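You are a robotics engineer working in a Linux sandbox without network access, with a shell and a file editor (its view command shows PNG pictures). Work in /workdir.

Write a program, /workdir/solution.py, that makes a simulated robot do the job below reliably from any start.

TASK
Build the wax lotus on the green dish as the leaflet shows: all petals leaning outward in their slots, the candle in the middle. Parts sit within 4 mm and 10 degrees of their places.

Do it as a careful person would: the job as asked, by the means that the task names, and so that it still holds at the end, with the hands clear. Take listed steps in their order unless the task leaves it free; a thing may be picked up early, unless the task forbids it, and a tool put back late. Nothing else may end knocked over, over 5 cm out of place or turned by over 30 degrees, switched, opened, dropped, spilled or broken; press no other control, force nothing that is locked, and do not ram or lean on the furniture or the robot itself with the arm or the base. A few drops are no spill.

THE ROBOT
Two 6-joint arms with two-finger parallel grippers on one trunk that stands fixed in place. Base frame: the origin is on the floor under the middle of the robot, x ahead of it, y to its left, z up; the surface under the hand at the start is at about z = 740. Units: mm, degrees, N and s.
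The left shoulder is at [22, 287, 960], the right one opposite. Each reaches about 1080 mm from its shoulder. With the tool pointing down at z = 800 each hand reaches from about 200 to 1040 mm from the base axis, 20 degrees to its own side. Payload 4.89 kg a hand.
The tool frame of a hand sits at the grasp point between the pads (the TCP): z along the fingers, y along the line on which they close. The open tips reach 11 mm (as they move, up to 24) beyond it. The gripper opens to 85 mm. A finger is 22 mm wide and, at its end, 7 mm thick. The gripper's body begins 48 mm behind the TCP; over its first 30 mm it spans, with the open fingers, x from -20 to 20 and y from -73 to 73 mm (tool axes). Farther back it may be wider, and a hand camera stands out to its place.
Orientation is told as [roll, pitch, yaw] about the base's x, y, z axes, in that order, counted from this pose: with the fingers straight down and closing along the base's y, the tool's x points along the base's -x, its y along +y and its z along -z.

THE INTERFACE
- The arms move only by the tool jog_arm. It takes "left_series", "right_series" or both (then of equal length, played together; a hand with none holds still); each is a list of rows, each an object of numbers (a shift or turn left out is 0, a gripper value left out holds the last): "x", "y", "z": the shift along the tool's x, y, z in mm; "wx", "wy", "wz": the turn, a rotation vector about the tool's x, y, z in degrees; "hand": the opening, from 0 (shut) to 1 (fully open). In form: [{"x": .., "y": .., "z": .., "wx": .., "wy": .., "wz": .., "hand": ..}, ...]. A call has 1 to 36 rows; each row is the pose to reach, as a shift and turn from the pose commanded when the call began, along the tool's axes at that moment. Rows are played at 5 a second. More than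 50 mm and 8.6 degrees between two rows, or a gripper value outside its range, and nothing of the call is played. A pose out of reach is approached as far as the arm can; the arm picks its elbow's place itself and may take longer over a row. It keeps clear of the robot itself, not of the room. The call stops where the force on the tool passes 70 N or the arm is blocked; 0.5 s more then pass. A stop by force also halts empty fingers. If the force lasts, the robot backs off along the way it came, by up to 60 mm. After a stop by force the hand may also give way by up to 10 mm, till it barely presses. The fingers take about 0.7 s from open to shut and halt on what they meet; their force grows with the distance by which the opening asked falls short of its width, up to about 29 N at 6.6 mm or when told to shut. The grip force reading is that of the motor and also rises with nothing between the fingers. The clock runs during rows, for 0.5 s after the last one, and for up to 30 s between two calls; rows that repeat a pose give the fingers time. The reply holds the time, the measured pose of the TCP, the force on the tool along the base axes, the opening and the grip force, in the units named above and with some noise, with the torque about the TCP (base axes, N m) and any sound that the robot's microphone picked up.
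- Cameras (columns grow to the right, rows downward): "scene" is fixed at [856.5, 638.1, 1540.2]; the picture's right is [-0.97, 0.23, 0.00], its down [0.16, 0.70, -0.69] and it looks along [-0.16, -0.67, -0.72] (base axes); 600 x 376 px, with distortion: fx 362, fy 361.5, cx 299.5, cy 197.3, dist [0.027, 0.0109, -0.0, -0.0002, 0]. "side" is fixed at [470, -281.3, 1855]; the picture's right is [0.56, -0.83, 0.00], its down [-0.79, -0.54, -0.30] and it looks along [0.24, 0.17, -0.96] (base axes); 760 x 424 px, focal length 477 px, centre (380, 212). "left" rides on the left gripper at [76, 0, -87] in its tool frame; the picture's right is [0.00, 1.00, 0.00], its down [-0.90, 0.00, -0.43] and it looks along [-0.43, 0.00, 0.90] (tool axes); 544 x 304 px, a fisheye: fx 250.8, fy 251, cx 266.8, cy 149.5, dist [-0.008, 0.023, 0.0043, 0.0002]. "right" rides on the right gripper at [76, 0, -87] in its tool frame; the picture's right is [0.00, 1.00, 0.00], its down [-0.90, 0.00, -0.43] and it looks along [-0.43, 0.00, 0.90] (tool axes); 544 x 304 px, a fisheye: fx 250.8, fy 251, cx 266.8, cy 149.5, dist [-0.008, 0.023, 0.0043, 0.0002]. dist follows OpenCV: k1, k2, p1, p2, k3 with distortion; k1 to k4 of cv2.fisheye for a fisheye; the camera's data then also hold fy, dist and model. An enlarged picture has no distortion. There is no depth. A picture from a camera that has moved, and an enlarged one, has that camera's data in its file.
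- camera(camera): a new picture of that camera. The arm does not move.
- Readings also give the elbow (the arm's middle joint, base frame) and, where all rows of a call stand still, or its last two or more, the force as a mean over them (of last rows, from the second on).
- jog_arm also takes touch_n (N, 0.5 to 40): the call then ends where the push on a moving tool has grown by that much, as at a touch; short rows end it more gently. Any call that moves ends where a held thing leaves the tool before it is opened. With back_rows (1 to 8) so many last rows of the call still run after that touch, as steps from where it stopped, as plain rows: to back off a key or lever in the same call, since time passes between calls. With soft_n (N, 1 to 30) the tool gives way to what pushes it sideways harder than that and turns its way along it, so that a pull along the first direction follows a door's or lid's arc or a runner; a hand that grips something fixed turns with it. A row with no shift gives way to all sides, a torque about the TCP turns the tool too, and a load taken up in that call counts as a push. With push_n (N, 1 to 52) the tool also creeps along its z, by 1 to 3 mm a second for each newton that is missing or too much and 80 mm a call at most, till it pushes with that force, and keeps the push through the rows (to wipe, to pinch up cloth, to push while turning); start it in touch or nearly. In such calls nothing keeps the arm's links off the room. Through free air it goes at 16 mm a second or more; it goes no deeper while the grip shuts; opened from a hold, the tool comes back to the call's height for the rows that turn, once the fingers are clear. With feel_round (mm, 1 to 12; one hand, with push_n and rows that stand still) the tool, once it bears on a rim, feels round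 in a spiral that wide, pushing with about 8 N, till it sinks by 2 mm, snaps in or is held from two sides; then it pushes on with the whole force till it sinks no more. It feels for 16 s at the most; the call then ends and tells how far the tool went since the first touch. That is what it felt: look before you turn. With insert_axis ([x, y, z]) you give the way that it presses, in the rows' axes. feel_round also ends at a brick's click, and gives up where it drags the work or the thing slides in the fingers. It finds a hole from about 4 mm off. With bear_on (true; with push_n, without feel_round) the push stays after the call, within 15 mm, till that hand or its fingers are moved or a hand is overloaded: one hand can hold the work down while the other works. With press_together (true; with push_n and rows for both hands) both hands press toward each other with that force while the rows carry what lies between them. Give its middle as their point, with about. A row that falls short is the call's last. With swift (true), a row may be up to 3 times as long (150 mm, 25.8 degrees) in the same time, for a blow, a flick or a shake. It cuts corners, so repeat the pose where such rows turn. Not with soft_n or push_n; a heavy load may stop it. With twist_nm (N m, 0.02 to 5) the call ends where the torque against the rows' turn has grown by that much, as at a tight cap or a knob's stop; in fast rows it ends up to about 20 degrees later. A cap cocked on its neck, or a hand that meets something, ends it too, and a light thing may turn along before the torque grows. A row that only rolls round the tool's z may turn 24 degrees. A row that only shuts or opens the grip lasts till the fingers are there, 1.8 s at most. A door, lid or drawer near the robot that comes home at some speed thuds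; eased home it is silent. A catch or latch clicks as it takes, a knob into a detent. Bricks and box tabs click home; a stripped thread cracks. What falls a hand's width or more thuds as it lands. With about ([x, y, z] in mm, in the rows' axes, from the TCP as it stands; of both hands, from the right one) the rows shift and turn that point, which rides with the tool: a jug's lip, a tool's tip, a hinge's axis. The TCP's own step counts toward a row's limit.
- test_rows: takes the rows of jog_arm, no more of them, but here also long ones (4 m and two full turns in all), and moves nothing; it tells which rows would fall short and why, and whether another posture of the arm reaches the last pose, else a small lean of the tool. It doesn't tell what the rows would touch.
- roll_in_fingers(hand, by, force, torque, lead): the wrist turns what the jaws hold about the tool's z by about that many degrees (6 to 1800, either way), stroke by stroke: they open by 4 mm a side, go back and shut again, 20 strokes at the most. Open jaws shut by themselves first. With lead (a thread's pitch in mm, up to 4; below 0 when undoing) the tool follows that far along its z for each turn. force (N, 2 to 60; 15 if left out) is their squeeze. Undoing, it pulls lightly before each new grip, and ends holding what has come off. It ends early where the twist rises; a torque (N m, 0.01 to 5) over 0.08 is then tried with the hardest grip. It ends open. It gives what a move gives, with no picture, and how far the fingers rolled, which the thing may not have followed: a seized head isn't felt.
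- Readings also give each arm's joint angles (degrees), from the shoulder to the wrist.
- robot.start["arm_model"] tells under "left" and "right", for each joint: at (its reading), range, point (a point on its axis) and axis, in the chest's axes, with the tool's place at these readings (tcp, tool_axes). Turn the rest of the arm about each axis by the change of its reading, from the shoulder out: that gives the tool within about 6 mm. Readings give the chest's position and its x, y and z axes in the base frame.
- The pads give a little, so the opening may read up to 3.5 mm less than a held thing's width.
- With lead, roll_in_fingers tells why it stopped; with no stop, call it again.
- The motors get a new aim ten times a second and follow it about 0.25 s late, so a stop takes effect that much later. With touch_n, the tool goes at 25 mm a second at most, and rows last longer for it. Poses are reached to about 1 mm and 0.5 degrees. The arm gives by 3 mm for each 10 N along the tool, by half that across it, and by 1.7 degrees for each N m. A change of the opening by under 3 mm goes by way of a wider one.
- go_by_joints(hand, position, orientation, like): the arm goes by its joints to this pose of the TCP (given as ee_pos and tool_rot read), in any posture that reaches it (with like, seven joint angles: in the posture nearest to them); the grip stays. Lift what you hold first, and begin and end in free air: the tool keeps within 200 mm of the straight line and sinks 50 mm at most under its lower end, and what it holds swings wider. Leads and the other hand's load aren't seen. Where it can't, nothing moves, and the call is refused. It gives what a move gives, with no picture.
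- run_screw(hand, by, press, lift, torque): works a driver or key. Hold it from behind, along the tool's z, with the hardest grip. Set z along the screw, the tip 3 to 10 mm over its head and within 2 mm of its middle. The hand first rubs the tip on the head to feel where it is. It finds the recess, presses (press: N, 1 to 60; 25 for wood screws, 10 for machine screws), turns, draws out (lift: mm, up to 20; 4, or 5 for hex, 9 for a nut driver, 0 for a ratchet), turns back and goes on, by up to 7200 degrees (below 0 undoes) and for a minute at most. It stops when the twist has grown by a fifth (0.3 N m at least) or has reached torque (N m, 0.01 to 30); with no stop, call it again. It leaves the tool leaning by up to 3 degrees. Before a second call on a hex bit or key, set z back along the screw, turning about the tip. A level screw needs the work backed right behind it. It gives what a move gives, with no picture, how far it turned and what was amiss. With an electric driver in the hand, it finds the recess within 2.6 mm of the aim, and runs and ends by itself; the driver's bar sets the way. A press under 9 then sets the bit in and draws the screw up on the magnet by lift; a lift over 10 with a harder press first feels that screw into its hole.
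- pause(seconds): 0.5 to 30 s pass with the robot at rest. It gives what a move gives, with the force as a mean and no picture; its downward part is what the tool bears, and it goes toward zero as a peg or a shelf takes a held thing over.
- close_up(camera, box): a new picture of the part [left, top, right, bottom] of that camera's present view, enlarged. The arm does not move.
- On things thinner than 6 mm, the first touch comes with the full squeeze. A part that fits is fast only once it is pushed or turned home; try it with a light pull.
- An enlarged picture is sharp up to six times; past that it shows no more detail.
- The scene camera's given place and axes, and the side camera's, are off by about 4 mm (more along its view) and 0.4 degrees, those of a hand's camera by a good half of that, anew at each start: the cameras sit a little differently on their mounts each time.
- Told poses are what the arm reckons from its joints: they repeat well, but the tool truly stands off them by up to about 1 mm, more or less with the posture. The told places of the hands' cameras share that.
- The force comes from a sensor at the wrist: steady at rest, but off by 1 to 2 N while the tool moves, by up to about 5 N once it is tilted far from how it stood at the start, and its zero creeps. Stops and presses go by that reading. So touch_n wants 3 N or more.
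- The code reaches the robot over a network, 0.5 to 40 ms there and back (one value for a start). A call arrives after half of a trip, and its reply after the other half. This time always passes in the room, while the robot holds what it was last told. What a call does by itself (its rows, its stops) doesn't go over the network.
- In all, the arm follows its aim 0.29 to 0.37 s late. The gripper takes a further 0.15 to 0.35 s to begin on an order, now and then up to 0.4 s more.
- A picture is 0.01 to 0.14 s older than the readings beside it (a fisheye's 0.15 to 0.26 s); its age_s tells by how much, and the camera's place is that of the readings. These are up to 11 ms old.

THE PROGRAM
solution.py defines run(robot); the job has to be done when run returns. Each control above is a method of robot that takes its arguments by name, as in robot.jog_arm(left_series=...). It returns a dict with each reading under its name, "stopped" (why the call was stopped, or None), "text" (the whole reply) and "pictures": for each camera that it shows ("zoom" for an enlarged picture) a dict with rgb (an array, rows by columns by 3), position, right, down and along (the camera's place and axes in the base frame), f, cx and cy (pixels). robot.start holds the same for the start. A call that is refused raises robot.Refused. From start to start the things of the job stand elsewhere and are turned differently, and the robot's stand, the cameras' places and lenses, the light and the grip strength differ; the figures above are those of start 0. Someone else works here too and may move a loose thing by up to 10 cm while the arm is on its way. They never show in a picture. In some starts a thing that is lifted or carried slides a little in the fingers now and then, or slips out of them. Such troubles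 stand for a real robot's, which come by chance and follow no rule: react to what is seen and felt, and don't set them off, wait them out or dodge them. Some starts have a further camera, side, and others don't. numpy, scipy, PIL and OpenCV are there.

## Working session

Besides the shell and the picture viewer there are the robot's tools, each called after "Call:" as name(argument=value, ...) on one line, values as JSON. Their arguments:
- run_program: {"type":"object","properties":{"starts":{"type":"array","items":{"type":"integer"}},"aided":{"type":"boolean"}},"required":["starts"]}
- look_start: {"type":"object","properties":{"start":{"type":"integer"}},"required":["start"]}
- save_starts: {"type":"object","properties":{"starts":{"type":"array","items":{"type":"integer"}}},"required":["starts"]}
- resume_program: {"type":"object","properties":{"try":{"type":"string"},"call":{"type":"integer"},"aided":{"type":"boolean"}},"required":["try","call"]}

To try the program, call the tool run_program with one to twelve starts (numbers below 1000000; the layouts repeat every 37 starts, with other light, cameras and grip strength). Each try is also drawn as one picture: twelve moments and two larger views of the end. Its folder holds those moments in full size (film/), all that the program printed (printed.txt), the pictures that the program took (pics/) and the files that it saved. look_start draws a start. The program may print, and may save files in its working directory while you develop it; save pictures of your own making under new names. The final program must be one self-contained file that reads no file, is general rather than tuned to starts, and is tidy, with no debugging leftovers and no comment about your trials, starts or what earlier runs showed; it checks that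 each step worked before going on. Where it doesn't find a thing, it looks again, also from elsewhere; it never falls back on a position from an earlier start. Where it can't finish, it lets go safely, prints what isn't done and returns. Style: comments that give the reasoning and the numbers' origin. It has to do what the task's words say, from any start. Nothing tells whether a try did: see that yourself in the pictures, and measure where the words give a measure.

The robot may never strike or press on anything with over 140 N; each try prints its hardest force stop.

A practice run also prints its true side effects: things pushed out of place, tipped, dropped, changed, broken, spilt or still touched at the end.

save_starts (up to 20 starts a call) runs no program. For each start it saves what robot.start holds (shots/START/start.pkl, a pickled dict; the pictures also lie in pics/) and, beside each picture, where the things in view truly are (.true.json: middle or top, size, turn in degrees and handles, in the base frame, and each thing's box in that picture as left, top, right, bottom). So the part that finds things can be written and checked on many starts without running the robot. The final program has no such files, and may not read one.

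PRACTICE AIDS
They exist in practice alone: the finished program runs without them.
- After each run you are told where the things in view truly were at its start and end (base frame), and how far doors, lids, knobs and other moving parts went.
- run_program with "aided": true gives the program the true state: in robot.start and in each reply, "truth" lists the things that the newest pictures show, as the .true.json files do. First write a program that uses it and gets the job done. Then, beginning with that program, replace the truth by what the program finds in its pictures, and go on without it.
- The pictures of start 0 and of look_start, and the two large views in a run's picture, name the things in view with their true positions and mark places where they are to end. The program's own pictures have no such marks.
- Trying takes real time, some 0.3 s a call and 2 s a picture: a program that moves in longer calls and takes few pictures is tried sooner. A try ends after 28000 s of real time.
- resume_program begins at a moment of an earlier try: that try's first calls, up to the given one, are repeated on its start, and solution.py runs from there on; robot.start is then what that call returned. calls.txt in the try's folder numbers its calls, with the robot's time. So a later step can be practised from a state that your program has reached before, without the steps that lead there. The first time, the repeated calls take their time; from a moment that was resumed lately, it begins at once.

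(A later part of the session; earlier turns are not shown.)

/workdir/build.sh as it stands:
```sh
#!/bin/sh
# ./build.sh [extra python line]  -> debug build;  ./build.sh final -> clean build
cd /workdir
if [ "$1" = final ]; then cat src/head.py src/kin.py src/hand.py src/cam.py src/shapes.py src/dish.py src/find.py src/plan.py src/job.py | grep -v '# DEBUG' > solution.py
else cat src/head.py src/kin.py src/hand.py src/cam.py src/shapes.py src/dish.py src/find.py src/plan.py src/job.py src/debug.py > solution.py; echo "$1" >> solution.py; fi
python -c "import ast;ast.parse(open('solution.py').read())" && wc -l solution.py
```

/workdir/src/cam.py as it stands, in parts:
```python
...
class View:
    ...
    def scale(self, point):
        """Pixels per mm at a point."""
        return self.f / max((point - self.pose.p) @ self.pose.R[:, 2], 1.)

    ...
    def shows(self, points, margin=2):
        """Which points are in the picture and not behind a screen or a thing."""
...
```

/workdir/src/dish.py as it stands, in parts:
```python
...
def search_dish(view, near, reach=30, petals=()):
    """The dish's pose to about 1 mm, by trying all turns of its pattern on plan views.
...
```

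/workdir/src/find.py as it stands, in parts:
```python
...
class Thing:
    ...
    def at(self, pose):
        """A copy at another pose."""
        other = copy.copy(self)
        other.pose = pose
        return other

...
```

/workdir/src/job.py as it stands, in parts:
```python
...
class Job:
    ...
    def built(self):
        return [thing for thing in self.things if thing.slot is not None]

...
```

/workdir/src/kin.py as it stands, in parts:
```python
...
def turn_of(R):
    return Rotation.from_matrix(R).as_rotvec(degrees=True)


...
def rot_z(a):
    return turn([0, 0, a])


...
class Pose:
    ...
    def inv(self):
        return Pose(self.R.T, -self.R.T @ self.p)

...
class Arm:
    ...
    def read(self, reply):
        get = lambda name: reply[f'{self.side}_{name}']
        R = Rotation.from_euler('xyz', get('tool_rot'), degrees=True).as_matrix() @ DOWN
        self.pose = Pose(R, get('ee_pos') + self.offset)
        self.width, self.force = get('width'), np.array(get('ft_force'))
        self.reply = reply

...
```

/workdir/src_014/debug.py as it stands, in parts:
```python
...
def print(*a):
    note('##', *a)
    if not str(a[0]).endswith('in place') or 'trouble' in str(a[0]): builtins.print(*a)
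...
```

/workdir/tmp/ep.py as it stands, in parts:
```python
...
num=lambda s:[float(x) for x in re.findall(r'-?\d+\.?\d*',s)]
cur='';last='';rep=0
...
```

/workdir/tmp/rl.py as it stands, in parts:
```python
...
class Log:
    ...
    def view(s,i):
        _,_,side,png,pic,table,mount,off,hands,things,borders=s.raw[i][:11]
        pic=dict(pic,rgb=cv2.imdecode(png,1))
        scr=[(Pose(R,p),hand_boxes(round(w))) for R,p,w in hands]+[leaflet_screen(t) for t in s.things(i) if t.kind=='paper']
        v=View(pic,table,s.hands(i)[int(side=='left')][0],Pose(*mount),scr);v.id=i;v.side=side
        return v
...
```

```bash
cd /workdir && sed -n 1,360p src/job.py
```

```text
# ---------------------------------------------------------------- a hand with its camera and its load
class Trouble(Exception):
    """A step did not work out."""


class Lost(Exception):
    """The job cannot be finished."""


# How far a part may lie off its expected place between the pads, by the sort of grasp: in mm along and degrees
# about the tool's axes. Flat pads square it up, so mainly the turn about the closing line is free.
IN_HAND = {'edges': (2.5, 0.4, 2, 2, 6, 3), 'tip': (1.5, 0.3, 1.2, 1.5, 3, 0.5), 'top': (1, 0.3, 0.4, 0.5, 1, 0.1),
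           'collar': (2, 0.4, 2, 3, 8, 6), 'flat': (2, 0.4, 2, 3, 8, 3), 'side': (3, 1, 3, 8, 8, 8),
           'ends': (2, 0.4, 2, 4, 12, 3)}
# The turns from which a part that has slid in the fingers is sought.
SLIDES = [(0, 0, 0), (0, 20, 0), (0, -20, 0), (15, 0, 0), (-15, 0, 0), (0, 0, 15), (0, 0, -15),
          (0, 45, 0), (0, -45, 0), (0, 75, 0), (0, -75, 0)]
# A slot tapers for 4 mm and then leaves about 1.2 mm and 4 degrees of play each way. Where a tab
# sticks, it is tried anew by one such step: mm across, mm outward, degrees of twist.
PECKS = np.array([(0, 0, 0), (0, 1, 0), (0, -1, 0), (1.2, 0, 0), (-1.2, 0, 0), (0, 0, 3.5), (0, 0, -3.5)])


class Hand(Arm):
    def __init__(self, robot, side):
        super().__init__(robot, side)
        self.home = Pose(DOWN, [330, -self.sign * 370, 1050])
        self.lens = robot.start['pictures'][side]
        self.mount, self.table, self.other = Pose(), None, None
        self.part = self.grasp = None                   # what it holds, and how

    def carried(self, pose=None):
        """The held part, with the tool where it is or at a pose."""
        return self.part.at((pose or self.pose) @ self.grasp.settled.inv())

    def hold(self, part, grasp, pose):
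        """Note that the part is held by this sort of grasp, and that it now is at this pose."""
        self.part = part
        self.grasp = Grasp(part.kind, grasp.name, pose.inv() @ self.pose, round(max(self.width, 2)), grasp.play)

    def balls(self, pose):
        """Balls around the arm with its fingers and its load, or None where it cannot stand so."""
        balls = arm_balls(self, pose, self.width)
        ends = [(*pose([0, side * (self.width / 2 + 5), 0]), 26) for side in (1, -1)]
        return None if balls is None else np.r_[balls, ends + ([(*self.carried(pose).middle, 48)] if self.part else [])]

    def raised(self, pose):
        """The pose, lifted if need be till the fingers and the load pass over all that stands on the table."""
        low = min(finger_tips(pose, round(self.width)), self.carried(pose).lowest if self.part else NEVER)
        return pose.shifted(UP * max(0, CRUISE - low))

    def check_load(self, why):
        if self.part and (self.width < 1 or 'left the tool' in (why or '')):
            raise Trouble(f'the {self.part.kind} part has left the fingers')

    def go(self, *goals, **options):
        """A move that is expected to meet nothing."""
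        why = self.move(*goals, **options)
        self.check_load(why)
        if why:
            raise Trouble(why)

    def feel(self, goal, force=4, step=4):
        """Move slowly until something is touched. Returns how far short of the goal that was."""
        way = unit(goal.p - self.aim.p + 1e-9)
        self.check_load(self.move(goal, step=step, rest=1, touch_n=force))
        return (goal.p - self.pose.p) @ way

    def descend(self, pose, shut):
        """Feel forward to a pose at which the fingers are to shut so far. Tells whether nothing was in the way."""
        if finger_tips(pose, round(self.opening), shut) > TABLE + 1.5:
            short = self.feel(pose)
            if short > 0.7:
                self.move(self.aim.backed(0.4), rest=1)
            return short < 3
        # The finger tips are to end just over the table, so they feel for it, down to 2.5 mm under its expected height.
        steep, over = -pose.R[2, 2], finger_tips(pose, round(self.opening)) - TABLE
        higher = self.feel(pose.backed(-(over + 2.5) / steep)) * steep - 2.5
        note('table', higher)  # DEBUG
        if higher < 2.2:
            self.go(pose.shifted(UP * higher), rest=1)
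        return higher < 2.2

    def box_around(self, point, radius):
        """The box that holds a ball in the fisheye's picture, where a ray lands at f times its angle."""
        local = (self.pose @ CAMERA).inv()(point)
        centre = [self.lens['cx'], self.lens['cy']] + self.lens['f'] * math.radians(angle(local, UP)) * unit(local[:2] + 1e-9)
        size = np.array(self.lens['rgb'].shape[1::-1]) - 1
        half = min(self.lens['f'] * radius / np.linalg.norm(local), size[1] / 2)
        centre = np.clip(centre, half, size - half)
        return [int(v) for v in (*(centre - half), *(centre + half))]


def table_colour(picture):
    """The commonest colour in a picture of the table."""
    pixels = picture['rgb'][::3, ::3].reshape(-1, 3) + 1.
    colour = np.median(pixels, 0)
    for _ in range(3):
        off = np.log(pixels / colour)
        colour = np.median(pixels[(np.ptp(off, axis=1) < 0.12) & (abs(off[:, 1]) < 0.3)], 0)
    return colour


# ---------------------------------------------------------------- the job
class Job:
    def __init__(self, robot):
        self.robot = robot
        self.hands = right, left = Hand(robot, 'right'), Hand(robot, 'left')
        right.other, left.other = left, right
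        self.things, self.dish, self.leaflet = [], None, None
        self.borders = (0., 2000., -2000., 2000.)       # open, until they have been seen
        self.doubts = []                                # places where something unexplained was seen
        self.failed = []                                # tool poses of grasps that did not work

    def loose(self, kind=None):
        return [thing for thing in self.things if thing.kind in COUNTS and kind in (None, thing.kind) and thing.slot is None]

    def built(self):
        return [thing for thing in self.things if thing.slot is not None]

    def free_slots(self, kind):
        taken = [thing.slot for thing in self.built() if thing.kind == kind]
        return [(index, mouth) for index, mouth in enumerate(mouths_of(kind, self.dish.pose)) if index not in taken]

    # ------------------------------------------------------------ getting about
    def clearance(self, hand, poses, room):
        """The least gap that the arm leaves to the room and to the other arm on these poses."""
        other, gap = hand.other.balls(hand.other.pose), NEVER
        for pose in poses:
            balls = hand.balls(hand.eased(pose))
            if balls is None:
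                return -NEVER
            gap = min(gap, room.body_gap(balls), NEVER if other is None else ball_gap(balls, other))
        return gap

    def room_for(self, hand):
        return Room([thing for thing in self.things if thing not in (hand.part, hand.other.part)], self.borders)

    def route(self, hand, goal):
        """Poses that lead to a goal: up, across and down; if that is barred, by way of upright poses nearer home."""
        room, start, end = self.room_for(hand), hand.raised(hand.aim), hand.raised(goal)

        def nearer(pose, share, rise):
            p = pose.p + (hand.home.p - pose.p) * share + UP * rise
            return hand.pose_of(p, -UP, hand.roll(pose))

        ways = [[], *([nearer(a, share, rise) for a in ends] for share, rise in ((0, 0), (0.2, 0), (0, 100), (0.4, 60), (0.7, 0))
                      for ends in ([end], [start], [start, end]))]
        first, last = (self.clearance(hand, [pose], room) for pose in (start, end))
        needed = min(15, last - 1, max(first - 1, -10))
        best = (-10., None)
        for way in ways:
            stops = [start, *way, end]
            poses = [pose for a, b in zip(stops, stops[1:]) for pose in hand.line(a, b, 30.)]
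            # An arm that stands too near to something may leave by any way that makes it no worse.
            poses = itertools.dropwhile(lambda pose: first - 1 <= self.clearance(hand, [pose], room) < -9, poses)
            gap = self.clearance(hand, poses, room)
            if gap > best[0]:
                best = (gap, stops)
                if gap >= needed:
                    break
        if best[1] is None:
            raise Trouble('no free way for the arm')
        return best[1] + [goal]

    def travel(self, hand, goal, **options):
        hand.go(*self.route(hand, goal), **options)

    def park(self, hand):
        if hand.aim.gap(hand.home)[0] > 10:
            # The roll is kept within a quarter turn, which keeps the camera off the wall and the trunk.
            self.travel(hand, hand.pose_of(hand.home.p, -UP, float(np.clip(hand.roll(hand.aim), -90, 90))))

    # ------------------------------------------------------------ looking
    def zoom(self, hand, box):
        picture = self.robot.close_up(camera=hand.side, box=box)['pictures']['zoom']
        if hand.table is None:
            hand.table = table_colour(picture)
        screens = [(each.pose, hand_boxes(round(each.width))) for each in self.hands]
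        screens += [leaflet_screen(self.leaflet)] if self.leaflet else []
        return View(picture, hand.table, hand.pose, hand.mount, screens)

    def look(self, hand, point, radius):
        return self.zoom(hand, hand.box_around(point, radius))

    def stand_for(self, hand, point, yaw, slant, distance, above=8.):
        """Go to a viewpoint, or to a like one that the arm can take. Tells whether there was one."""
        room = self.room_for(hand)
        for more, turned in sorted(itertools.product(range(0, 45, 5), (0, -30, 30, -60, 60)), key=lambda o: o[0] + abs(o[1]) / 3):
            pose = viewpoint(point, yaw + turned, slant + more, distance, above)
            if hand.joints(pose) and self.clearance(hand, [pose], room) > 15:
                self.travel(hand, pose, opening=85, rest=3)
                return True
        return False

    def find_dish(self, hand):
        """Roughly where the dish is, from high over the middle of the table, or else from beside that."""
        for x, y in ((680, -50), (680, -250), (680, 150), (480, -50), (850, -50)):
            if self.stand_for(hand, np.array([x, y, TABLE]), 0, 5, 450, 13):
                near = green_spot(self.zoom(hand, [120, 0, 420, 180]))
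                if near is not None:
                    return near
        raise Trouble('the dish was not found')

    def calibrate(self, hand):
        """Four views of the dish's rims tell its pose and how the camera really sits on the hand."""
        self.park(hand.other)
        for shift in (0, 20, -20):
            near = self.find_dish(hand)
            middle = near + 30 * UP
            views = [self.look(hand, middle, 85) for yaw, slant, distance in ((0, 5, 230), (0, 40, 240), (75, 30, 220), (-75, 30, 220))
                     if self.stand_for(hand, middle, yaw + shift + 25 * hand.sign, slant, distance)]
            pose = search_dish(views[0], near)
            pose, mount, agreeing, shown = max((fit_dish(views, pose, reaches, calibrate=True) for reaches in
                                                ((3, 2, 1.2, 0.8), (4.5, 3, 2, 1.5, 1.2, 0.8))), key=lambda result: result[2])
            note('calibrated', hand.side, pose.p, turn_of(pose.R)[2], mount.p, turn_of(mount.R), agreeing, shown)  # DEBUG
            if agreeing > 0.65 * shown:                 # nine in ten agree with a right fit
                break
        else:
            raise Trouble('the dish does not look as expected')
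        # The two arms differ by up to 3 mm on where the dish is. More than that means that it has been moved.
        moved = self.dish is not None and self.dish.pose.gap(pose)[0] > 6
        if self.dish is None or moved:
            self.dish = Thing('green', Pose(pose.R, [*pose.p[:2], TABLE]), dish_shape())
            self.things = [self.dish]
        hand.mount, hand.offset = mount, hand.offset + self.dish.pose.p - pose.p
        hand.read(hand.reply)
        hand.aim = hand.pose
        if moved:
            self.calibrate(hand.other)

    def sweep(self, hand, shift=0):
        """Six views that cover this hand's half of the table."""
        self.park(hand.other)
        views = []
        for x, y, slant in ((-200, 130, 0), (30, 130, 5), (270, 130, 22), (270, 360, 22), (30, 360, 5), (-200, 360, 0)):
            point = self.dish.pose.p + [x - shift / 2, -hand.sign * (y + shift), 0]
            if self.stand_for(hand, point, 20 * hand.sign * (y < 200), slant, 400 / math.cos(math.radians(slant)), 5):
                views.append(self.zoom(hand, [122, 0, 412, 280]))
        self.park(hand)
        return views

    def take_stock(self, views):
        """Build the picture of the table anew from views of all of it."""
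        grid = plan_grid(self.dish.pose.p, 480, 680, 4, TABLE)
        if self.leaflet is None:
            self.borders, self.leaflet = find_borders(views, grid), find_leaflet(views, grid)
            for view in views:
                view.screens += [leaflet_screen(self.leaflet)] if self.leaflet else []
        self.things = [self.dish, *self.built(), *find_racks(views, grid + 8 * UP)] + [self.leaflet] * bool(self.leaflet)
        self.doubts = discover([view.behind(self.built()) for view in views], self.things, self.borders)
        self.note_seated()
        print('found', {kind: len(self.loose(kind)) for kind in COUNTS})

    def nearest_hand(self, point):
        return self.hands[int(point[1] > self.dish.pose.p[1] + 50)]

    def search(self, place):
        """Look at a patch of the table from three sides; drop what is gone from it and add what is new."""
        hand, place = self.nearest_hand(place), np.array([*place[:2], TABLE + 15])
        self.park(hand.other)
        views = [self.look(hand, place, 170).behind(self.built()) for yaw, slant in ((0, 0), (50, 25), (-50, 25))
                 if self.stand_for(hand, place, yaw, slant, 340, 10)]
        for part in self.loose():
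            if len(best_views(part, views)) > 1:
                fitted = settled(fit(part, best_views(part, views), (4, 2.5, 1.5, 1)))
                part.pose = fitted.on_table()
                if fitted.quality < GOOD:
                    self.things.remove(part)
        self.doubts += discover(views, self.things, self.borders)
        self.note_seated()
        note('searched', place, {kind: len(self.loose(kind)) for kind in COUNTS})  # DEBUG

    def note_seated(self):
        """A part that is found standing in a free slot counts as built in."""
        for part in self.loose():
            for index, mouth in self.free_slots(part.kind):
                if in_place(part, seated(part.kind, mouth)):
                    part.pose, part.slot = seated(part.kind, mouth), index

    def move_dish(self, pose):
        """Note that the dish, with all that stands in it, is at this pose."""
        change = Pose(pose.R, [*pose.p[:2], TABLE]) @ self.dish.pose.inv()
        for thing in [self.dish] + self.built():
            thing.pose = change @ thing.pose

    def dish_is_there(self, views):
        """Whether the views show the flower about where it was. If it has crept a little, that is noted."""
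        pose, _, agreeing, shown = fit_dish(views, self.dish.pose, (4.5, 3, 2, 1.2, 0.8), (3, 3, 0.7, 2))
        # With a right fit 40 to 90 % of the shown rims agree, fewer the more petals shade them; else 25 % at most.
        rims = agreeing > 0.33 * shown + 10
        if rims and (pose.gap(self.dish.pose)[0] > 1.5 or pose.gap(self.dish.pose)[1] > 1):
            self.move_dish(pose)
        petals = [agreement(part, views) for part in self.built() if max(part.shown(view) for view in views) > 0.4]
        note('flower', agreeing, shown, np.median(petals + [0]), pose.p - self.dish.pose.p)  # DEBUG
        return rims or shown < 60 or np.median(petals + [0]) > 0.4

    def sits_well(self, part, views):
        """Whether the views show a built part where it belongs, if they show that place at all."""
        place = part.at(part.pose)
        place.colour = 'pale' if part.kind == 'white' else part.kind
        views = [view.behind([thing for thing in self.built() if thing is not part] + [self.dish]) for view in views]
        found = fit(place, views, (3, 2, 1.2), (1.5, 1.5, 1.5, 5, 5, 5), place.pose.R, place.pose(6 * UP))
        snap('seated', found, place)  # DEBUG
        return found.quality > 0.45 and in_place(found, place.pose)

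    def inspect(self):
        """Look at the flower from three sides; seek it if it has been moved. Tells whether all is in place.

        A part that is not counts as loose again."""
        hand, near = min(self.hands, key=lambda hand: hand.aim.gap(self.dish.pose)[0]), self.dish.pose.p
        self.park(hand.other)
        for bearing in np.array([25, 0, 50, 25]) * hand.sign:
            middle = self.dish.pose.p + 60 * UP
            views = [self.look(hand, middle, 130).behind(self.built()) for yaw, slant in ((0, 0), (70, 30), (-70, 30))
                     if self.stand_for(hand, middle, bearing + yaw, slant, 290, 10)]
            if self.dish_is_there(views):
                break
            if self.stand_for(hand, near, bearing, 0, 440, 13):
                petals = [part.at(self.dish.pose.inv() @ part.pose) for part in self.built()]
                self.move_dish(search_dish(self.look(hand, near, 230), near, 110, petals))
        else:
            raise Trouble('the dish was not found again')
        wrong = [part for part in self.built() if not self.sits_well(part, views)]
        for part in wrong:
            print(f'a {part.kind} part is not in its place')
            part.slot = None
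        if wrong:
            self.search(self.dish.pose.p)
        return not wrong

    def two_views(self, hand, part, hover, opening):
        """A view of a part from the side of the hover pose and one from that pose."""
        room, pivot = self.room_for(hand), Pose(p=part.middle)
        sides = [pivot @ Pose(turn(hover.R @ way * amount)) @ pivot.inv() @ hover.backed(15)
                 for amount in (32, 22) for way in ((1, 0, 0), (-1, 0, 0), (0, 1, 0), (0, -1, 0))]
        # Wide apart is best; on the table, so is looking down steeply. In the air the part's face should show.
        line = lambda pose: unit(part.middle - pose(CAMERA.p))
        worth = lambda pose: angle(line(pose), line(hover)) / 30 - hand.aim.gap(pose)[0] / 2000 + \
            (2 * abs(line(pose) @ part.pose.R @ RESTING[part.kind]) if hand.other.part else -2 * line(pose)[2])
        side = max((pose for pose in sides if self.clearance(hand, [pose], room) > 10), key=worth, default=None)
        if side is None:
            raise Trouble('no second viewpoint')
        self.travel(hand, side, opening=max(opening, 60), rest=3)
        first = self.look(hand, part.middle, 65)
        hand.go(hover, rest=3)
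        others = [thing for thing in self.things if thing is not part and thing.kind != 'paper']
        return [view.behind(others) for view in (first, self.look(hand, part.middle, 65))]

    def find_again(self, part, views):
        """Refresh a lying part's pose from new views. It may have been nudged, or taken for its mirror image."""
        best = fit(part, views, (6, 4, 2.5, 1.5, 1))
        if best.quality < 0.75:
            others = [thing for thing in self.things if thing is not part]
            for view in views:
                for _, middle, blob in blobs(part.kind, view, others, self.borders):
                    rival = np.linalg.norm((middle - part.middle)[:2]) < 50 and identify(part.kind, view, blob, views)
                    if rival and rival.quality > best.quality + 0.03 and not any(overlap(rival, other) for other in others):
                        best = rival
```

```bash
cd /workdir && sed -n 361,720p src/job.py; cat src/debug.py
```

```text
        snap('found', best, part)  # DEBUG
        if best.quality < GOOD:
            self.things.remove(part)
            raise Trouble(f'the {part.kind} part is not where it was')
        best = settled(right_way_up(best) if part.kind == 'candle' else best)
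        note('settled', best.quality, best.pose.R[2] * 10, best.lowest - TABLE)  # DEBUG
        part.pose = best.on_table()

    def find_held(self, hand, views, spread=None):
        """Fit the part that a hand holds about its place between the pads; if it is not there, look where it slid."""
        part = hand.carried()
        part.colour = 'pale' if part.kind == 'white' else part.kind
        pads = hand.pose @ Pose(p=[0, 0, tip_reach(hand.width) - 7])
        spread = spread or IN_HAND[hand.grasp.name]
        slack = (1.2,) * 3 * (views[0].table is not views[-1].table)
        if max(part.shown(view) for view in views) < 0.25:
            return
        best = near = fit(part, views, (5, 3, 2, 1.2, 0.8)[spread[0] < 2:], spread + slack, pads.R, pads.p)
        # White wax shows faintly against the table, so even a right fit rates lower.
        sure, least = (0.42, 0.25) if part.kind == 'white' else (0.7, 0.45)
        for slide in SLIDES if near.quality < sure else ():
            start = part.at(pads @ Pose(turn(slide)) @ pads.inv() @ part.pose)
            trial = fit(start, views, (8, 5, 3, 2, 1.2, 0.8), (5, 2, 5, 8, 12, 8) + slack, pads.R, pads.p)
            if trial.quality > max(best.quality, near.quality + 0.15):
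                best = trial
                if best.quality > sure + 0.15:
                    break
        snap('held', best, part)  # DEBUG
        if best.quality < least:
            raise Trouble(f'the {part.kind} part is not seen in the hand')
        hand.hold(hand.part, hand.grasp, best.pose)

    # ------------------------------------------------------------ handling
    def close_on(self, hand, part, grasp):
        """From the hover pose onto a part. Where that fails, the hand is back at that pose, empty."""
        pose = part.pose @ grasp.pose
        hand.go(pose.backed(min(HOVER, max(50, (pose.p - hand.aim.p) @ pose.R[:, 2]))), pose.backed(36), opening=grasp.opening, step=30)
        if hand.descend(pose, grasp.width):
            hand.grip(0)
            note('closed', grasp.name, hand.pose.gap(pose)[0], hand.width, grasp.width, hand.force)  # DEBUG
            if max(1, grasp.width - 4) < hand.width < grasp.width + 4:
                hand.hold(part, grasp, hand.pose @ grasp.settled.inv())
                return
            hand.grip(grasp.opening)
        self.failed.append(pose)
        hand.move(hand.aim.backed(30), pose.backed(HOVER), step=20)
        raise Trouble(f'the grasp on the {part.kind} part failed')

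    def let_go(self, hand, opening, back=70):
        hand.grip(opening)
        hand.part = None
        hand.go(hand.aim.backed(25), hand.aim.backed(back), step=12, rest=3)

    def pick(self, part, choose):
        """Look at a part closely and lift it, by the hand and grasp that choose(planner, hands) rates best.

        Returns that hand, or None if the close look shows that it cannot be done."""
        _, hand, grasp = choose(Planner(self, part), self.hands)
        if hand:
            self.park(hand.other)
            self.find_again(part, self.two_views(hand, part, (part.pose @ grasp.pose).backed(HOVER), grasp.opening))
            cost, hand, grasp = choose(Planner(self, part), [hand])
        if not hand:
            part.moves += 1
            return None
        hover = (part.pose @ grasp.pose).backed(HOVER)
        note('pick', part.kind, part.middle, hand.side, grasp.name, 'cost', cost, 'tilt', tilt_of(hover), 'theta', tilt_of(grasp.pose))  # DEBUG
        if hover.gap(hand.aim)[1] > 25:
            self.travel(hand, hover)
        self.close_on(hand, part, grasp)
        part.slot = None
        if hand.feel(hand.aim.shifted(25 * UP), force=8) > 3:
            self.failed.append(part.pose @ grasp.pose)
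            self.let_go(hand, grasp.opening, HOVER)
            raise Trouble(f'the {part.kind} part does not come up')
        hand.go(hand.raised(hand.aim), step=25, rest=3)
        self.find_held(hand, [self.look(hand, hand.carried().middle, 60)])
        return hand

    def pass_over(self, giver):
        """Give the held part to the other hand, which measures it first. Returns that hand."""
        part, taker = giver.part, giver.other
        for _ in range(3):
            cost, grasp, pose = Planner(self, part).best_meeting(giver, giver.grasp)
            note('meeting', cost, grasp and grasp.name, grasp and tilt_of(grasp.pose))  # DEBUG
            if grasp is None:
                break
            self.travel(giver, pose @ giver.grasp.settled)
            part.pose = giver.carried().pose
            views = self.two_views(taker, part, (part.pose @ grasp.pose).backed(HOVER), grasp.opening)
            self.find_held(giver, views + [self.look(giver, part.middle, 60)], (2.5, 2.5, 2.5) + IN_HAND[giver.grasp.name][3:])
            part.pose = giver.carried().pose
            if gap_between(giver.grasp, grasp) > 1 and Planner(self, part).meeting_cost(giver, giver.grasp, grasp, part.pose) < NEVER:
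                self.close_on(taker, part, grasp)
                self.let_go(giver, giver.grasp.opening + 2, 90)
                middle = taker.carried().middle
                views = [self.look(hand, middle, 55) for hand in (taker, giver)]
                self.find_held(taker, views)
                self.park(giver)
                return taker
            self.park(taker)
        raise Trouble(f'no way to pass the {part.kind} part over')

    def aim_at(self, hand, index):
        """From one picture, measure the held part and the dish. Returns the slot's mouth as this arm reckons it."""
        view = self.look(hand, hand.carried().pose([0, 0, 15]), 70)
        dish, _, agreeing, shown = fit_dish([view.behind(self.built() + [hand.carried()])], self.dish.pose,
                                            (2.5, 1.5, 0.8), (1.2, 1.2, 0.7, 0.3))
        note('dish', dish.p - self.dish.pose.p, agreeing, shown)  # DEBUG
        self.find_held(hand, [view.behind(self.built() + [self.dish])], tuple(0.6 * v for v in IN_HAND[hand.grasp.name]))
        return mouths_of(hand.part.kind, dish)[index]

    def set_in(self, hand, index, spin):
        """Set the held part, turned by spin, into a slot and let go. Tells False if it has slid in the fingers instead."""
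        part, planned, sink = hand.part, hand.grasp.settled, SINK[hand.part.kind]
        mouth = mouths_of(part.kind, self.dish.pose)[index]
        # A petal that is held by its edges pivots inward under a push, so it does better to meet the outer rim.
        bias = 0.6 * (hand.grasp.name == 'edges')
        slid = lambda: hand.grasp.settled.gap(planned)[1] > 7
        tab = lambda: mouth.inv()(hand.carried().pose.p)

        def at(height, x=0., y=0., twist=0.):
            goal = mouth @ Pose(rot_z(spin + twist), [x, y + bias, height])
            return hand.eased(goal @ hand.grasp.settled, goal.p)

        self.travel(hand, hand.raised(at(30)), rest=3)
        view = self.look(hand, (hand.carried().middle + self.dish.pose.p + 40 * UP) / 2, 105)
        if not self.dish_is_there([view.behind(self.built() + [hand.carried()])]):
            raise Trouble('the dish is not where it was')
        self.find_held(hand, [view.behind(self.built() + [self.dish])], tuple(0.6 * v for v in IN_HAND[hand.grasp.name]))
        mouth = mouths_of(part.kind, self.dish.pose)[index]
        for pecks in (PECKS[:5], PECKS, 2 * PECKS):
            if not slid():
                if hand.feel(at(25), force=6, step=5) > 3:
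                    raise Trouble('something lies over the slot')
                hand.go(at(25), rest=2)
                mouth = self.aim_at(hand, index)
                note('aim', tab(), turn_of((mouth.inv() @ hand.carried().pose).R))  # DEBUG
            if slid():
                hand.go(hand.raised(hand.aim), step=10)
                return False
            hand.go(at(20), rest=0)
            hand.feel(at(4))
            for peck in pecks:
                if peck.any():
                    hand.go(hand.aim.shifted(2 * UP), at(tab()[2] + 2, *peck), rest=0)
                # 5 N is safely under the 8 N at which a red petal pivots between the pads.
                hand.feel(at(-sink - 3, *peck), force=5, step=2)
                note('down', *peck[:2], -tab()[2], peck[2], hand.force)  # DEBUG
                if tab()[2] < 3.5 - sink:
                    mouth = self.aim_at(hand, index)
                    note('in', tab(), turn_of((mouth.inv() @ hand.carried().pose).R))  # DEBUG
                    break
            if tab()[2] < 4 - sink and math.hypot(*tab()[:2]) < 4.5:
                self.let_go(hand, hand.grasp.release)
                part.pose, part.slot = seated(part.kind, mouths_of(part.kind, self.dish.pose)[index]), index
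                return True
            hand.go(hand.aim.shifted(UP * (20 - tab()[2])), step=5, rest=0)
        raise Trouble(f'the {part.kind} part does not go into its slot')

    def put_down(self, hand):
        """Lay the held part on a free patch of the table."""
        part = hand.part
        pose = Planner(self, part).best_spot(hand, hand.grasp)
        if pose is None:
            raise Trouble('no free patch on the table')
        self.travel(hand, pose.shifted(45 * UP))
        short = hand.feel(pose.shifted(-5 * UP))
        note('put down', pose.p, short)  # DEBUG
        part.pose = hand.carried().pose
        self.let_go(hand, min(85, hand.grasp.opening + (4 if hand.grasp.name == 'edges' else 25)))

    def move_aside(self, part):
        print(f'laying a {part.kind} part down elsewhere')
        hand = self.pick(part, Planner.best_pick)
        if hand:
            part.moves += 1
            self.put_down(hand)
            self.search(part.middle)

    def nudge(self, part):
        """Push a part away from what hems it in, with the shut fingers."""
        print(f'pushing a {part.kind} part into the open')
        part.moves += 1
        hand, pose, _ = Planner(self, part).best_push(self.hands)
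        if hand:
            self.park(hand.other)
            self.find_again(part, self.two_views(hand, part, Pose(pose.R, part.middle).backed(HOVER), 60))
            hand, pose, shift = Planner(self, part).best_push([hand])
        if not hand:
            raise Trouble(f'the {part.kind} part is out of reach')
        self.travel(hand, pose.backed(40), opening=0)
        note('push', part.middle, pose.p, shift)  # DEBUG
        if hand.descend(pose, 0):
            short = hand.feel(hand.aim.shifted(shift))
            note('pushed', short, hand.force)  # DEBUG
        hand.go(hand.aim.shifted(UP - 2 * unit(shift)), hand.aim.shifted(40 * UP - 2 * unit(shift)), step=15)
        self.search(part.middle + shift / 2)

    def build_in(self, part):
        hand = self.pick(part, Planner.best_plan)
        if not hand:
            return
        for _ in range(4):
            planner = Planner(self, part)
            cost, index, spin = planner.best_slot(hand, hand.grasp)
            if cost > 6 and planner.best_meeting(hand, hand.grasp)[0] < cost:
                hand = self.pass_over(hand)
            elif cost == NEVER:
                break
            else:
                note('slot', index, cost)  # DEBUG
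                if self.set_in(hand, index, spin):
                    if self.sits_well(part, [self.look(hand, part.middle, 65)]) or self.inspect():
                        print(f'{part.kind} part {len(self.built())} is in place')
                    return
        part.moves += 1
        raise Trouble(f'no slot within reach for the {part.kind} part')

    # ------------------------------------------------------------ the order of things
    def from_dish(self, point):
        return np.linalg.norm((point - self.dish.pose.p)[:2])

    def in_the_way(self, part):
        """Whether a part that is needed later would touch the red petals, or be hard to get once they stand."""
        ring = [Thing('red', seated('red', mouth)) for _, mouth in self.free_slots('red')]
        if not ring or part.kind == 'red' or part.moves > 2 or self.from_dish(part.middle) > 210:
            return False
        room = Room(ring, self.borders)
        return room.part_gap(part.cloud) < 8 or room.covers(part) or \
            Planner(self, part, ring).best_pick(self.hands)[0] > Planner(self, part).best_pick(self.hands)[0] + 1

    def next_move(self, kind):
        """What to do next towards this kind: a method, and the part to apply it to. Parts near the dish go first.

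        The more often a part has been handled in vain, the more risk is accepted."""
        options = []
        for part in sorted(self.loose(), key=lambda part: self.from_dish(part.middle)):
            urgent = self.from_dish(part.middle) < DISH_RADIUS + 10 or self.in_the_way(part)
            if urgent or part.kind == kind:
                planner = Planner(self, part)
                method, rate, limit = (self.build_in, planner.best_plan, 7.5) if part.kind == kind else \
                    (self.move_aside, planner.best_pick, 5.5)
                cost = rate(self.hands)[0] + 5 * planner.room.covers(part) - 2 * part.moves
                if cost < limit:
                    return method, part
                options = [(cost, part)] + options * (not urgent)
                if urgent:
                    break
        # Only hard cases are left. Lay the part down anew, or first take away what lies next to it, or push it.
        part = min(options, key=lambda option: option[0])[1]
        room = Room([part], self.borders)
        for other in sorted(self.loose(), key=lambda other: (other is not part, room.part_gap(other.cloud))):
            if room.part_gap(other.cloud) < 20 and (other is part or other.moves < 3):
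                planner = Planner(self, other)
                if planner.best_pick(self.hands)[0] + 5 * planner.room.covers(other) - 2 * part.moves < 5.5:
                    return self.move_aside, other
        return self.nudge, part

    def empty_hands(self):
        """Lay down what the hands still hold and park them. Returns the places where parts may now lie."""
        places = []
        for hand in sorted(self.hands, key=lambda hand: hand.part is not None):
            if hand.part:
                hand.grip(0)
                if hand.width > 1:
                    hand.go(hand.raised(hand.aim), step=8)
                    self.put_down(hand)
                else:
                    self.things.remove(hand.part)
                    hand.part = None
                places.append(hand.pose.p)
            self.park(hand)
        return places

    def survey(self, shift):
        self.inspect()
        self.take_stock([view for hand in self.hands for view in self.sweep(hand, shift)])

    def recover(self, place, streak):
        """After a trouble, look anew where things may have changed; if troubles follow each other, everywhere."""
        places = [hand.pose.p for hand in self.hands if hand.part]
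        at_dish = any(self.from_dish(point) < 170 for point in places)
        places = self.empty_hands() or [place]
        if streak % 3 == 0:
            self.survey((40, -40)[streak % 2])
        elif at_dish:
            self.inspect()
        for point in places:
            self.search(point)

    def look_for(self, kind, attempt):
        """Look for missing parts: where something unexplained was seen, and then over the whole table again."""
        doubts = [place for seen, place in self.doubts if seen == kind] + [self.dish.pose.p] * (attempt > 1)
        while doubts and not self.loose(kind):
            place = doubts.pop()
            doubts = [other for other in doubts if np.linalg.norm(other - place) > 80]
            self.search(place)
        if self.free_slots(kind) and not self.loose(kind):
            self.survey((0, 40, -40)[attempt % 3])

    def build(self):
        views = []
        for hand in self.hands:
            self.calibrate(hand)
            views += self.sweep(hand)
        self.take_stock(views)
        streak, searches, place = 0, 0, self.dish.pose.p
        for _ in range(90):                             # 20 steps do it where nothing is in the way
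            try:
                if streak:
                    self.recover(place, streak)
                kind = next((kind for kind in COUNTS if self.free_slots(kind)), None)
                if kind is None:
                    if self.inspect():
                        return
                elif self.loose(kind):
                    method, part = self.next_move(kind)
                    place = part.middle
                    method(part)
                elif (searches := searches + 1) < 8:
                    self.look_for(kind, searches)
                else:
                    raise Lost(f'a {kind} part is nowhere to be found')
                streak = 0
            except (Trouble, self.robot.Refused) as trouble:
                print('trouble:', str(trouble)[:120])
                streak += 1
                if streak > 10:
                    break
        raise Lost('too many steps have failed')

    def finish(self):
        """Leave the hands empty and clear of the work. If no free patch can be reached, a part is set down on the spot."""
        for attempt in range(2):
            try:
                return self.empty_hands()
            except (Trouble, self.robot.Refused):
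                for hand in self.hands:
                    if hand.part:
                        hand.move(hand.aim.shifted(UP * (TABLE - hand.carried().lowest)), step=4, touch_n=4)
                        hand.grip(min(85, hand.width + 15))
                        hand.part = None
                    hand.move(hand.raised(hand.aim), step=15)


def run(robot):
    job = Job(robot)
    try:
        job.build()
        print('the lotus is built')
    except (Trouble, Lost, robot.Refused) as reason:
        missing = {kind: len(job.free_slots(kind)) for kind in COUNTS} if job.dish else COUNTS
        print(f'not done ({reason}); parts missing from the dish: {missing}')
    finally:
        job.finish()


import pickle, time, traceback, builtins, os
LOG, T0, JOB = [], time.time(), []
np.set_printoptions(precision=1, suppress=True, linewidth=200)
def _f(x): return f'{x:.2f}' if isinstance(x, (float, np.floating)) else str(x)
def note(*a):
    t = max(h.reply['t'] for h in JOB[0].hands) if JOB else 0
    with open('log.txt', 'a') as f: f.write(f'{t:6.0f} {time.time() - T0:5.0f} c{CALLS[0]} ' + ' '.join(map(_f, a)) + '\n')
def print(*a):
    note('##', *a)
    if not str(a[0]).endswith('in place') or 'trouble' in str(a[0]): builtins.print(*a)
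def snap(tag, found, before):
    d = before.pose.inv() @ found.pose
    ids = [v.id for v in found.views]
    note(tag, found.kind, 'q', found.quality, 'views', ids, 'moved', d.p, turn_of(d.R), 'up', found.pose.R[2] * 10, 'low', found.lowest - TABLE)
    dump(('fit', tag, found.kind, found.colour, (found.pose.R, found.pose.p), (before.pose.R, before.pose.p), found.quality, ids, [v.pose.p for v in found.views]))
def dump(entry):
    with open('log.pkl', 'ab') as f: pickle.dump(entry, f)
_zoom, _init, _run, CALLS = Job.zoom, Job.__init__, run, [0]
def zoom(self, hand, box):
    v = _zoom(self, hand, box); v.id = len(LOG); LOG.append(0)
    pic = {k: x for k, x in v.picture.items() if k != 'rgb'}
    dump(('view', v.id, hand.side, cv2.imencode('.png', v.picture['rgb'])[1], pic, hand.table, (hand.mount.R, hand.mount.p), hand.offset,
          [(h.pose.R, h.pose.p, h.width) for h in self.hands], [(t.kind, t.pose.R, t.pose.p, t.slot, len(t.shape.vertices)) for t in self.things], self.borders))
    return v
def init(self, robot):
    _init(self, robot); JOB[:] = [self]
Job.zoom, Job.__init__ = zoom, init
class Counted:
    def __init__(self, robot): self._r = robot
    def __getattr__(self, name):
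        x = getattr(self._r, name)
        if name not in ('jog_arm', 'close_up', 'camera', 'pause'): return x
        def call(**k):
            CALLS[0] += 1; r = x(**k)
            if r.get('stopped') and 'touch_n' not in k: note('STOP', r['stopped'][:200])
            extra = [l for l in r['text'].split('\n') if any(w in l for w in ('sound', 'hear', 'thud', 'click', 'crack'))]
            if extra: note('SOUND', extra)
            return r
        return call
def run(robot):
    if 'LIMIT' in globals():
        _set = Job.build_in
        def limited(self, part):
            if len(self.built()) >= LIMIT: raise SystemError('limit')
            _set(self, part)
        Job.build_in = limited
    try: _run(Counted(robot))
    except Exception: builtins.print(traceback.format_exc()[-900:]); note(traceback.format_exc())
    builtins.print('built', len(JOB[0].built()), 'real', round(time.time() - T0), 'cpu', round(time.process_time()))
```

```bash
cd /workdir && ./build.sh && cat tmp/ep.py tmp/rl.py tmp/simplan.py tmp/world.py; python -m pyflakes solution.py 2>&1 | head; ls runs
```

```text
2135 solution.py
# one line per episode:  python tmp/ep.py RUN [all] [from to]
import sys,re
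run=sys.argv[1];ALL='all' in sys.argv;rng=[int(a) for a in sys.argv[2:] if a.isdigit()] or [0,99999]
num=lambda s:[float(x) for x in re.findall(r'-?\d+\.?\d*',s)]
cur='';last='';rep=0
def flush():
    global cur,last,rep
    if cur and (ALL or '!' in cur or 'drag' in cur or 'draw' in cur or cur.count(' d')>1): print(cur[:330])
    cur=''
for l in open(f'/workdir/runs/{run}/log.txt'):
    w=l.split()
    if len(w)<4 or not re.match(r'c\d+$',w[2]) or not rng[0]<=int(w[2][1:])<=rng[1]: continue
    k=w[3];rest=l.split(k,1)[1].strip();V=lambda:re.search(r'views \[(\d+)',l).group(1)
    if not cur: cur=w[2]
    if k=='found': cur+=f' F{w[4][0]}{w[6][1:]}v{V()}'
    elif k=='pick':
        n=num(rest);m=re.search(r'\] (\w)\w+ (\w+) cost (\S+) tilt (\d+)\S* theta (\d+)',l);cur+=f' ({n[0]:.0f},{n[1]:.0f},{n[2]:.0f}) {m[1].upper()} {m[2]} {m[3]} t{m[4]}/{m[5]}'
    elif k=='closed': cur+=f' [{w[4]} {float(w[5]):.0f} w{float(w[6]):.0f}]'
    elif k=='held':
        n=num(l.split('moved')[1]);cur+=f' H{w[6][1:]}v{V()}'
        if max(map(abs,n[:3]))>5 or max(map(abs,n[3:6]))>8: cur+=f'({sum(x*x for x in n[:3])**.5:.0f}mm {sum(x*x for x in n[3:6])**.5:.0f}deg)'
    elif k=='meeting': cur+=f' M{w[4]}'
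    elif k=='slot': cur+=f' S{w[4]}:{w[5]}'
    elif k=='down': cur+=f' d{float(w[6]):.1f}'
    elif k=='again': cur+=f'>{float(w[4]):.1f}'
    elif k=='seated': cur+=f' seat{w[6][1:]}v{V()}'
    elif k=='searched': cur+=' srch'+''.join(re.findall(r': (\d)',l))
    elif k=='put': cur+=f' put{float(w[-1]):.0f}'
    elif k in('dish','aim','calibrated'): pass
    elif k=='##':
        if 'trouble' in l: cur+=' !'+rest[9:60];flush()
        elif 'in place' in l: cur+=' OK'+w[6];flush()
        elif 'laying' in l or 'drawing' in l: 
            if ' ' in cur: flush()
            cur=w[2]+' '+w[4][:4]
        else: cur+=' '+rest[:60]
    else: cur+=' '+('!' if k in('SOUND','STOP') else '')+k+' '+re.sub(r'\s+',' ',rest)[:60]
flush()
# run-log loader:  L=Log('014_start0'); L.view(id); L.fits ; CLI: python tmp/rl.py RUN id id ...  (draws last fit that used each view)
from world import *
class Log:
    def __init__(s,run):
        s.raw={};s.fits=[];s.run=run
        with open(f'/workdir/runs/{run}/log.pkl','rb') as f:
            while True:
                try: e=pickle.load(f)
                except EOFError: break
                if e[0]=='view': s.raw[e[1]]=e
                elif e[0]=='fit': s.fits.append(e)
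    def things(s,i):
        out=[]
        for k,R,p,slot,n in s.raw[i][9]:
            t=thing(k,R,p,n);t.slot=slot;out.append(t)
        return out
    def hands(s,i): return [(Pose(R,p),w) for R,p,w in s.raw[i][8]]
    def view(s,i):
        _,_,side,png,pic,table,mount,off,hands,things,borders=s.raw[i][:11]
        pic=dict(pic,rgb=cv2.imdecode(png,1))
        scr=[(Pose(R,p),hand_boxes(round(w))) for R,p,w in hands]+[leaflet_screen(t) for t in s.things(i) if t.kind=='paper']
        v=View(pic,table,s.hands(i)[int(side=='left')][0],Pose(*mount),scr);v.id=i;v.side=side
        return v
    def fit_of(s,i):
        fs=[f for f in s.fits if i in f[7]]
        return fs[0] if fs else None
    def job(s,i):
        job=new_job(int(s.run.split('start')[1]));job.things=s.things(i);job.borders=s.raw[i][10]
        job.dish=job.things[0];job.leaflet=next((t for t in job.things if t.kind=='paper'),None)
        return job
def draw(v,ts,r=55,size=300,img=None,cols=((0,0,255),(255,160,0),(0,255,0))):
    t=ts[0];im=crop(v,v.picture['rgb'] if img is None else img,t.middle,r,size);c=v.project(t.middle);z=size/(2*r*v.scale(t.middle))
    if im.ndim==2: im=np.dstack([np.uint8(im*255)]*3)
    for u,col in zip(ts,cols):
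        pts=u.shape.outline(v.project(u.pose(u.shape.vertices)),2.5*v.scale(u.middle))[0]
        sh=v.shows(u.pose(pts))
        for p,k in zip((v.project(u.pose(pts))-c)*z+size/2,sh): cv2.circle(im,tuple(np.round(np.clip(p,-1e4,1e4)*4).astype(int)),4 if k else 1,col,-1,cv2.LINE_AA,2)
    return im
if __name__=='__main__':
    import os
    ims=[];labs=[]
    for a in sys.argv[1:]:
        if 'start' in a: L=Log(a);continue
        i=int(a);v=L.view(i);f=L.fit_of(i)
        if f and not os.environ.get('RAW'):
            v.pose=Pose(v.pose.R,f[8][f[7].index(i)])
            ims.append(draw(v,[Thing(f[2],Pose(*f[4])),Thing(f[2],Pose(*f[5]))][:int(os.environ.get('N',2))],r=int(os.environ.get('R',55)),size=int(os.environ.get('S',320))));labs.append(f'{i} {f[1]} {f[6]:.2f}')
        else:
            S=int(os.environ.get('S',320));ims.append(cv2.resize(v.picture['rgb'],(S,S*v.size[1]//v.size[0]),interpolation=cv2.INTER_AREA));labs.append(str(i))
    grid(ims,int(os.environ.get('C',4)),'/workdir/tmp/o.png',labels=labs)
from world import *
import os
for s in map(int,sys.argv[1:]):
    job=world(s);out=[];t00=time.time()
    for n in range(40):
        kind=next((k for k in COUNTS if job.free_slots(k)),None)
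        if not kind: break
        t0=time.time();mv=job.next_move(kind);t1=time.time()-t0
        if not mv: out.append(f'STUCK {[(p.middle,p.pose.R[2]) for p in job.loose(kind)]}');break
        m,part=mv;P=Planner(job,part)
        if os.environ.get("V"): print(n,out[-1:],round(t1,1),flush=True)
        if m==job.nudge:
            h,pose,sh=P.best_push(job.hands);part.moves+=1;out.append(f'[DRAG {part.kind[0]} {part.middle} {sh} ({t1:.0f}s)]');part.pose=part.pose.shifted(sh)
        elif m==job.move_aside:
            part.moves+=1
            c,h,gr=P.best_pick(job.hands);pose=P.best_spot(h,gr);part.pose=pose@gr.settled.inv();out.append(f'[aside {part.kind[0]} {gr.name} {c:.1f} ({t1:.0f}s)]')
        else:
            c,h,gr=P.best_plan(job.hands);cs,i,mouth=P.best_slot(h,gr);txt=f'{part.kind[0]}{h.side[0].upper()} {gr.name}'
            if cs>=6 or gr.name not in('edges','tip','top'):
                cm,g2,pose=P.best_meeting(h,gr);cs,i,mouth=P.best_slot(h.other,g2);txt+=f'>{g2.name}'
            part.pose,part.slot=seated(kind,mouths_of(kind,job.dish.pose)[i]),i;out.append(f'{txt} {c:.1f}/{cs:.1f}'+(f' ({t1:.0f}s)' if t1>2.5 else ''))
    print(s,round(time.time()-t00),'|'.join(out))
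from lib import *
import time,types
g=load('head','kin','hand','cam','shapes','dish','find','plan','job');g['note']=g['snap']=lambda *a:None;globals().update(g)
np.set_printoptions(suppress=True,linewidth=220,precision=1)
@functools.lru_cache(None)
def rack_shape(n):
    for (l,w),xs,ys in RACKS:
        s=Shape(3.5,block(l/2,w/2,0,BOARD,.8),*[block(5.6,9.5,BOARD,POST,pose=Pose(p=[x,y,0])) for x in xs for y in ys])
        if len(s.vertices)==n: return s
WEDGE=Shape(8.,hull([[x-32,y,z] for y in (-213,213) for x,z in ((0,0),(138,284),(145,284),(145,0))]));DS=dish_shape()
def thing(k,R,p,n): return Thing(k,Pose(R,p),WEDGE if k=='paper' else rack_shape(n) if k=='wood' else DS if k=='green' else None)
def new_job(s):
    job=Job(types.SimpleNamespace(start=pickle.load(open(f'/workdir/shots/{s%20}/start.pkl','rb'))))
    for h in job.hands: h.pose=h.aim=h.home
    return job
def world(s):
    B,D,T=pickle.load(open('/workdir/tmp/worlds.pkl','rb'))[s];job=new_job(s)
    job.borders=B;job.dish=Thing('green',Pose(D[0],[*D[1][:2],740]),DS);job.things=[job.dish]+[thing(k,R,p,n) for k,R,p,q,n in T]
    for t in job.things:
        if t.kind=='candle' and t.pose.R[2,2]<0: t.pose=t.pose@Pose(rot_x(180),UP*87)
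        if t.kind in COUNTS: t.pose=t.on_table()
    return job
python3.13: No module named pyflakes
002_start1
003_start0
004_start0
005_start0
006_start0
007_start0
007_start11
007_start16
008_start0
008_start1
008_start11
008_start12
008_start14
008_start16
008_start17
008_start19
008_start3
008_start6
008_start7
008_start9
009_start0
010_start0
011_start0
012_start0
013_start0
013_start3
014_start0
014_start1
014_start3
014_start9
015_start0
015_start1
015_start2
015_start3
015_start4
015_start5
```

```bash
cd /workdir && cat > tmp/t_sd.py <<'E'
from rl import *
for run in ('014_start0','014_start1'):
    L=Log(run);n=max(L.raw)
    # find wide views that show the dish
    cand=[]
    for i in sorted(L.raw)[22:]:
        v=L.view(i)
        if 'green' != L.raw[i][9][0][0]: continue
        dp=L.raw[i][9][0][2];nb=sum(t[3] is not None for t in L.raw[i][9])
        ring=dp+np.array([rot_z(a)@[110,0,40] for a in range(0,360,30)])
        if v.shows(ring).mean()>.9: cand.append((i,nb,v.scale(dp)))
    print(run,len(cand),[(i,nb,round(s,1)) for i,nb,s in cand][:30])
    seen=set()
    for i,nb,s in cand:
        if nb in seen: continue
        seen.add(nb)
        job=L.job(i);v=L.view(i);t0=time.time()
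        petals=[p.at(job.dish.pose.inv()@p.pose) for p in job.built()]
        pose=search_dish(v,job.dish.pose.p+[40,-60,0],110,petals)
        print(i,nb,pose.p-job.dish.pose.p,turn_of(pose.R.T@job.dish.pose.R)[2],round(time.time()-t0,1))
E
timeout 500 python tmp/t_sd.py
```

```text
014_start0 6 [(293, 20, np.float64(1.5)), (294, 20, np.float64(1.5)), (295, 20, np.float64(1.5)), (296, 20, np.float64(1.5)), (297, 20, np.float64(1.5)), (298, 20, np.float64(1.5))]
293 20 [ 0. -2.  0.] -0.08397370367678082 16.1
014_start1 8 [(72, 7, np.float64(0.9)), (78, 7, np.float64(0.9)), (335, 20, np.float64(1.4)), (336, 20, np.float64(1.5)), (337, 20, np.float64(1.5)), (338, 20, np.float64(1.4)), (339, 20, np.float64(1.5)), (340, 20, np.float64(1.5))]
72 7 [-1. -1.  0.] -0.10119267513997988 13.9
335 20 [-1. -1.  0.] -0.10119267513997988 17.6
```

```bash
cd /workdir && for r in runs/014_start* runs/015_start[01]; do tail -n 1 $r/printed.txt; tail -n 1 $r/log.txt | cut -c1-60; done; free -m; nproc; df -h /workdir | tail -1; du -sh runs
cat > tmp/e3.py <<'E'
from ed import *
f='ep.py'
s=open(f).read()
s=s.replace("if cur and (ALL or '!' in cur or 'drag' in cur or 'draw' in cur or cur.count(' d')>1)","if cur and (ALL or '!' in cur or 'push' in cur or 'layi' in cur or 'not in' in cur or cur.count(' d')>1)")
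s=s.replace("    elif k=='again': cur+=f'>{float(w[4]):.1f}'\n","    elif k=='table': cur+=f' T{float(w[4]):.1f}'\n    elif k=='flower': cur+=f' fl{w[4]}/{w[5]}'\n    elif k=='in': n=num(rest);cur+=f' in({n[0]},{n[1]},{n[2]})'\n")
s=s.replace("('dish','aim','calibrated')","('dish','aim','calibrated','settled')").replace("'drawing' in l","'pushing' in l")
open(f,'w').write(s)
E
cd tmp && python e3.py; cat ed.py
```

```text
built 20 real 3425 cpu 317
  2249  3425 c1041 ## the lotus is built
built 20 real 3144 cpu 302
  2339  3144 c1105 ## the lotus is built
built 20 real 3667 cpu 236
  2549  3667 c1171 ## the lotus is built
built 18 real 4457 cpu 736
  3018  4457 c1187 ## not done, parts missing from the dish:
built 0 real 2080 cpu 111

built 0 real 1657 cpu 38

               total        used        free      shared  buff/cache   available
Mem:            3984         329        3325          13         559        3655
Swap:              0           0           0
2
/dev/vda        252G  3.7G   78G   5% /
2.3G	runs
def sub(f,a,b,n=1):
    f='/workdir/src/'+f+'.py';s=open(f).read();assert s.count(a)>=1,(f,a);assert n==0 or s.count(a)==1,(f,a,'twice');open(f,'w').write(s.replace(a,b))
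def between(f,a,b,new):
    "replace from the start of a up to (not including) b"
    f='/workdir/src/'+f+'.py';s=open(f).read();i=s.index(a);j=s.index(b,i) if b else len(s);open(f,'w').write(s[:i]+new+s[j:])
```

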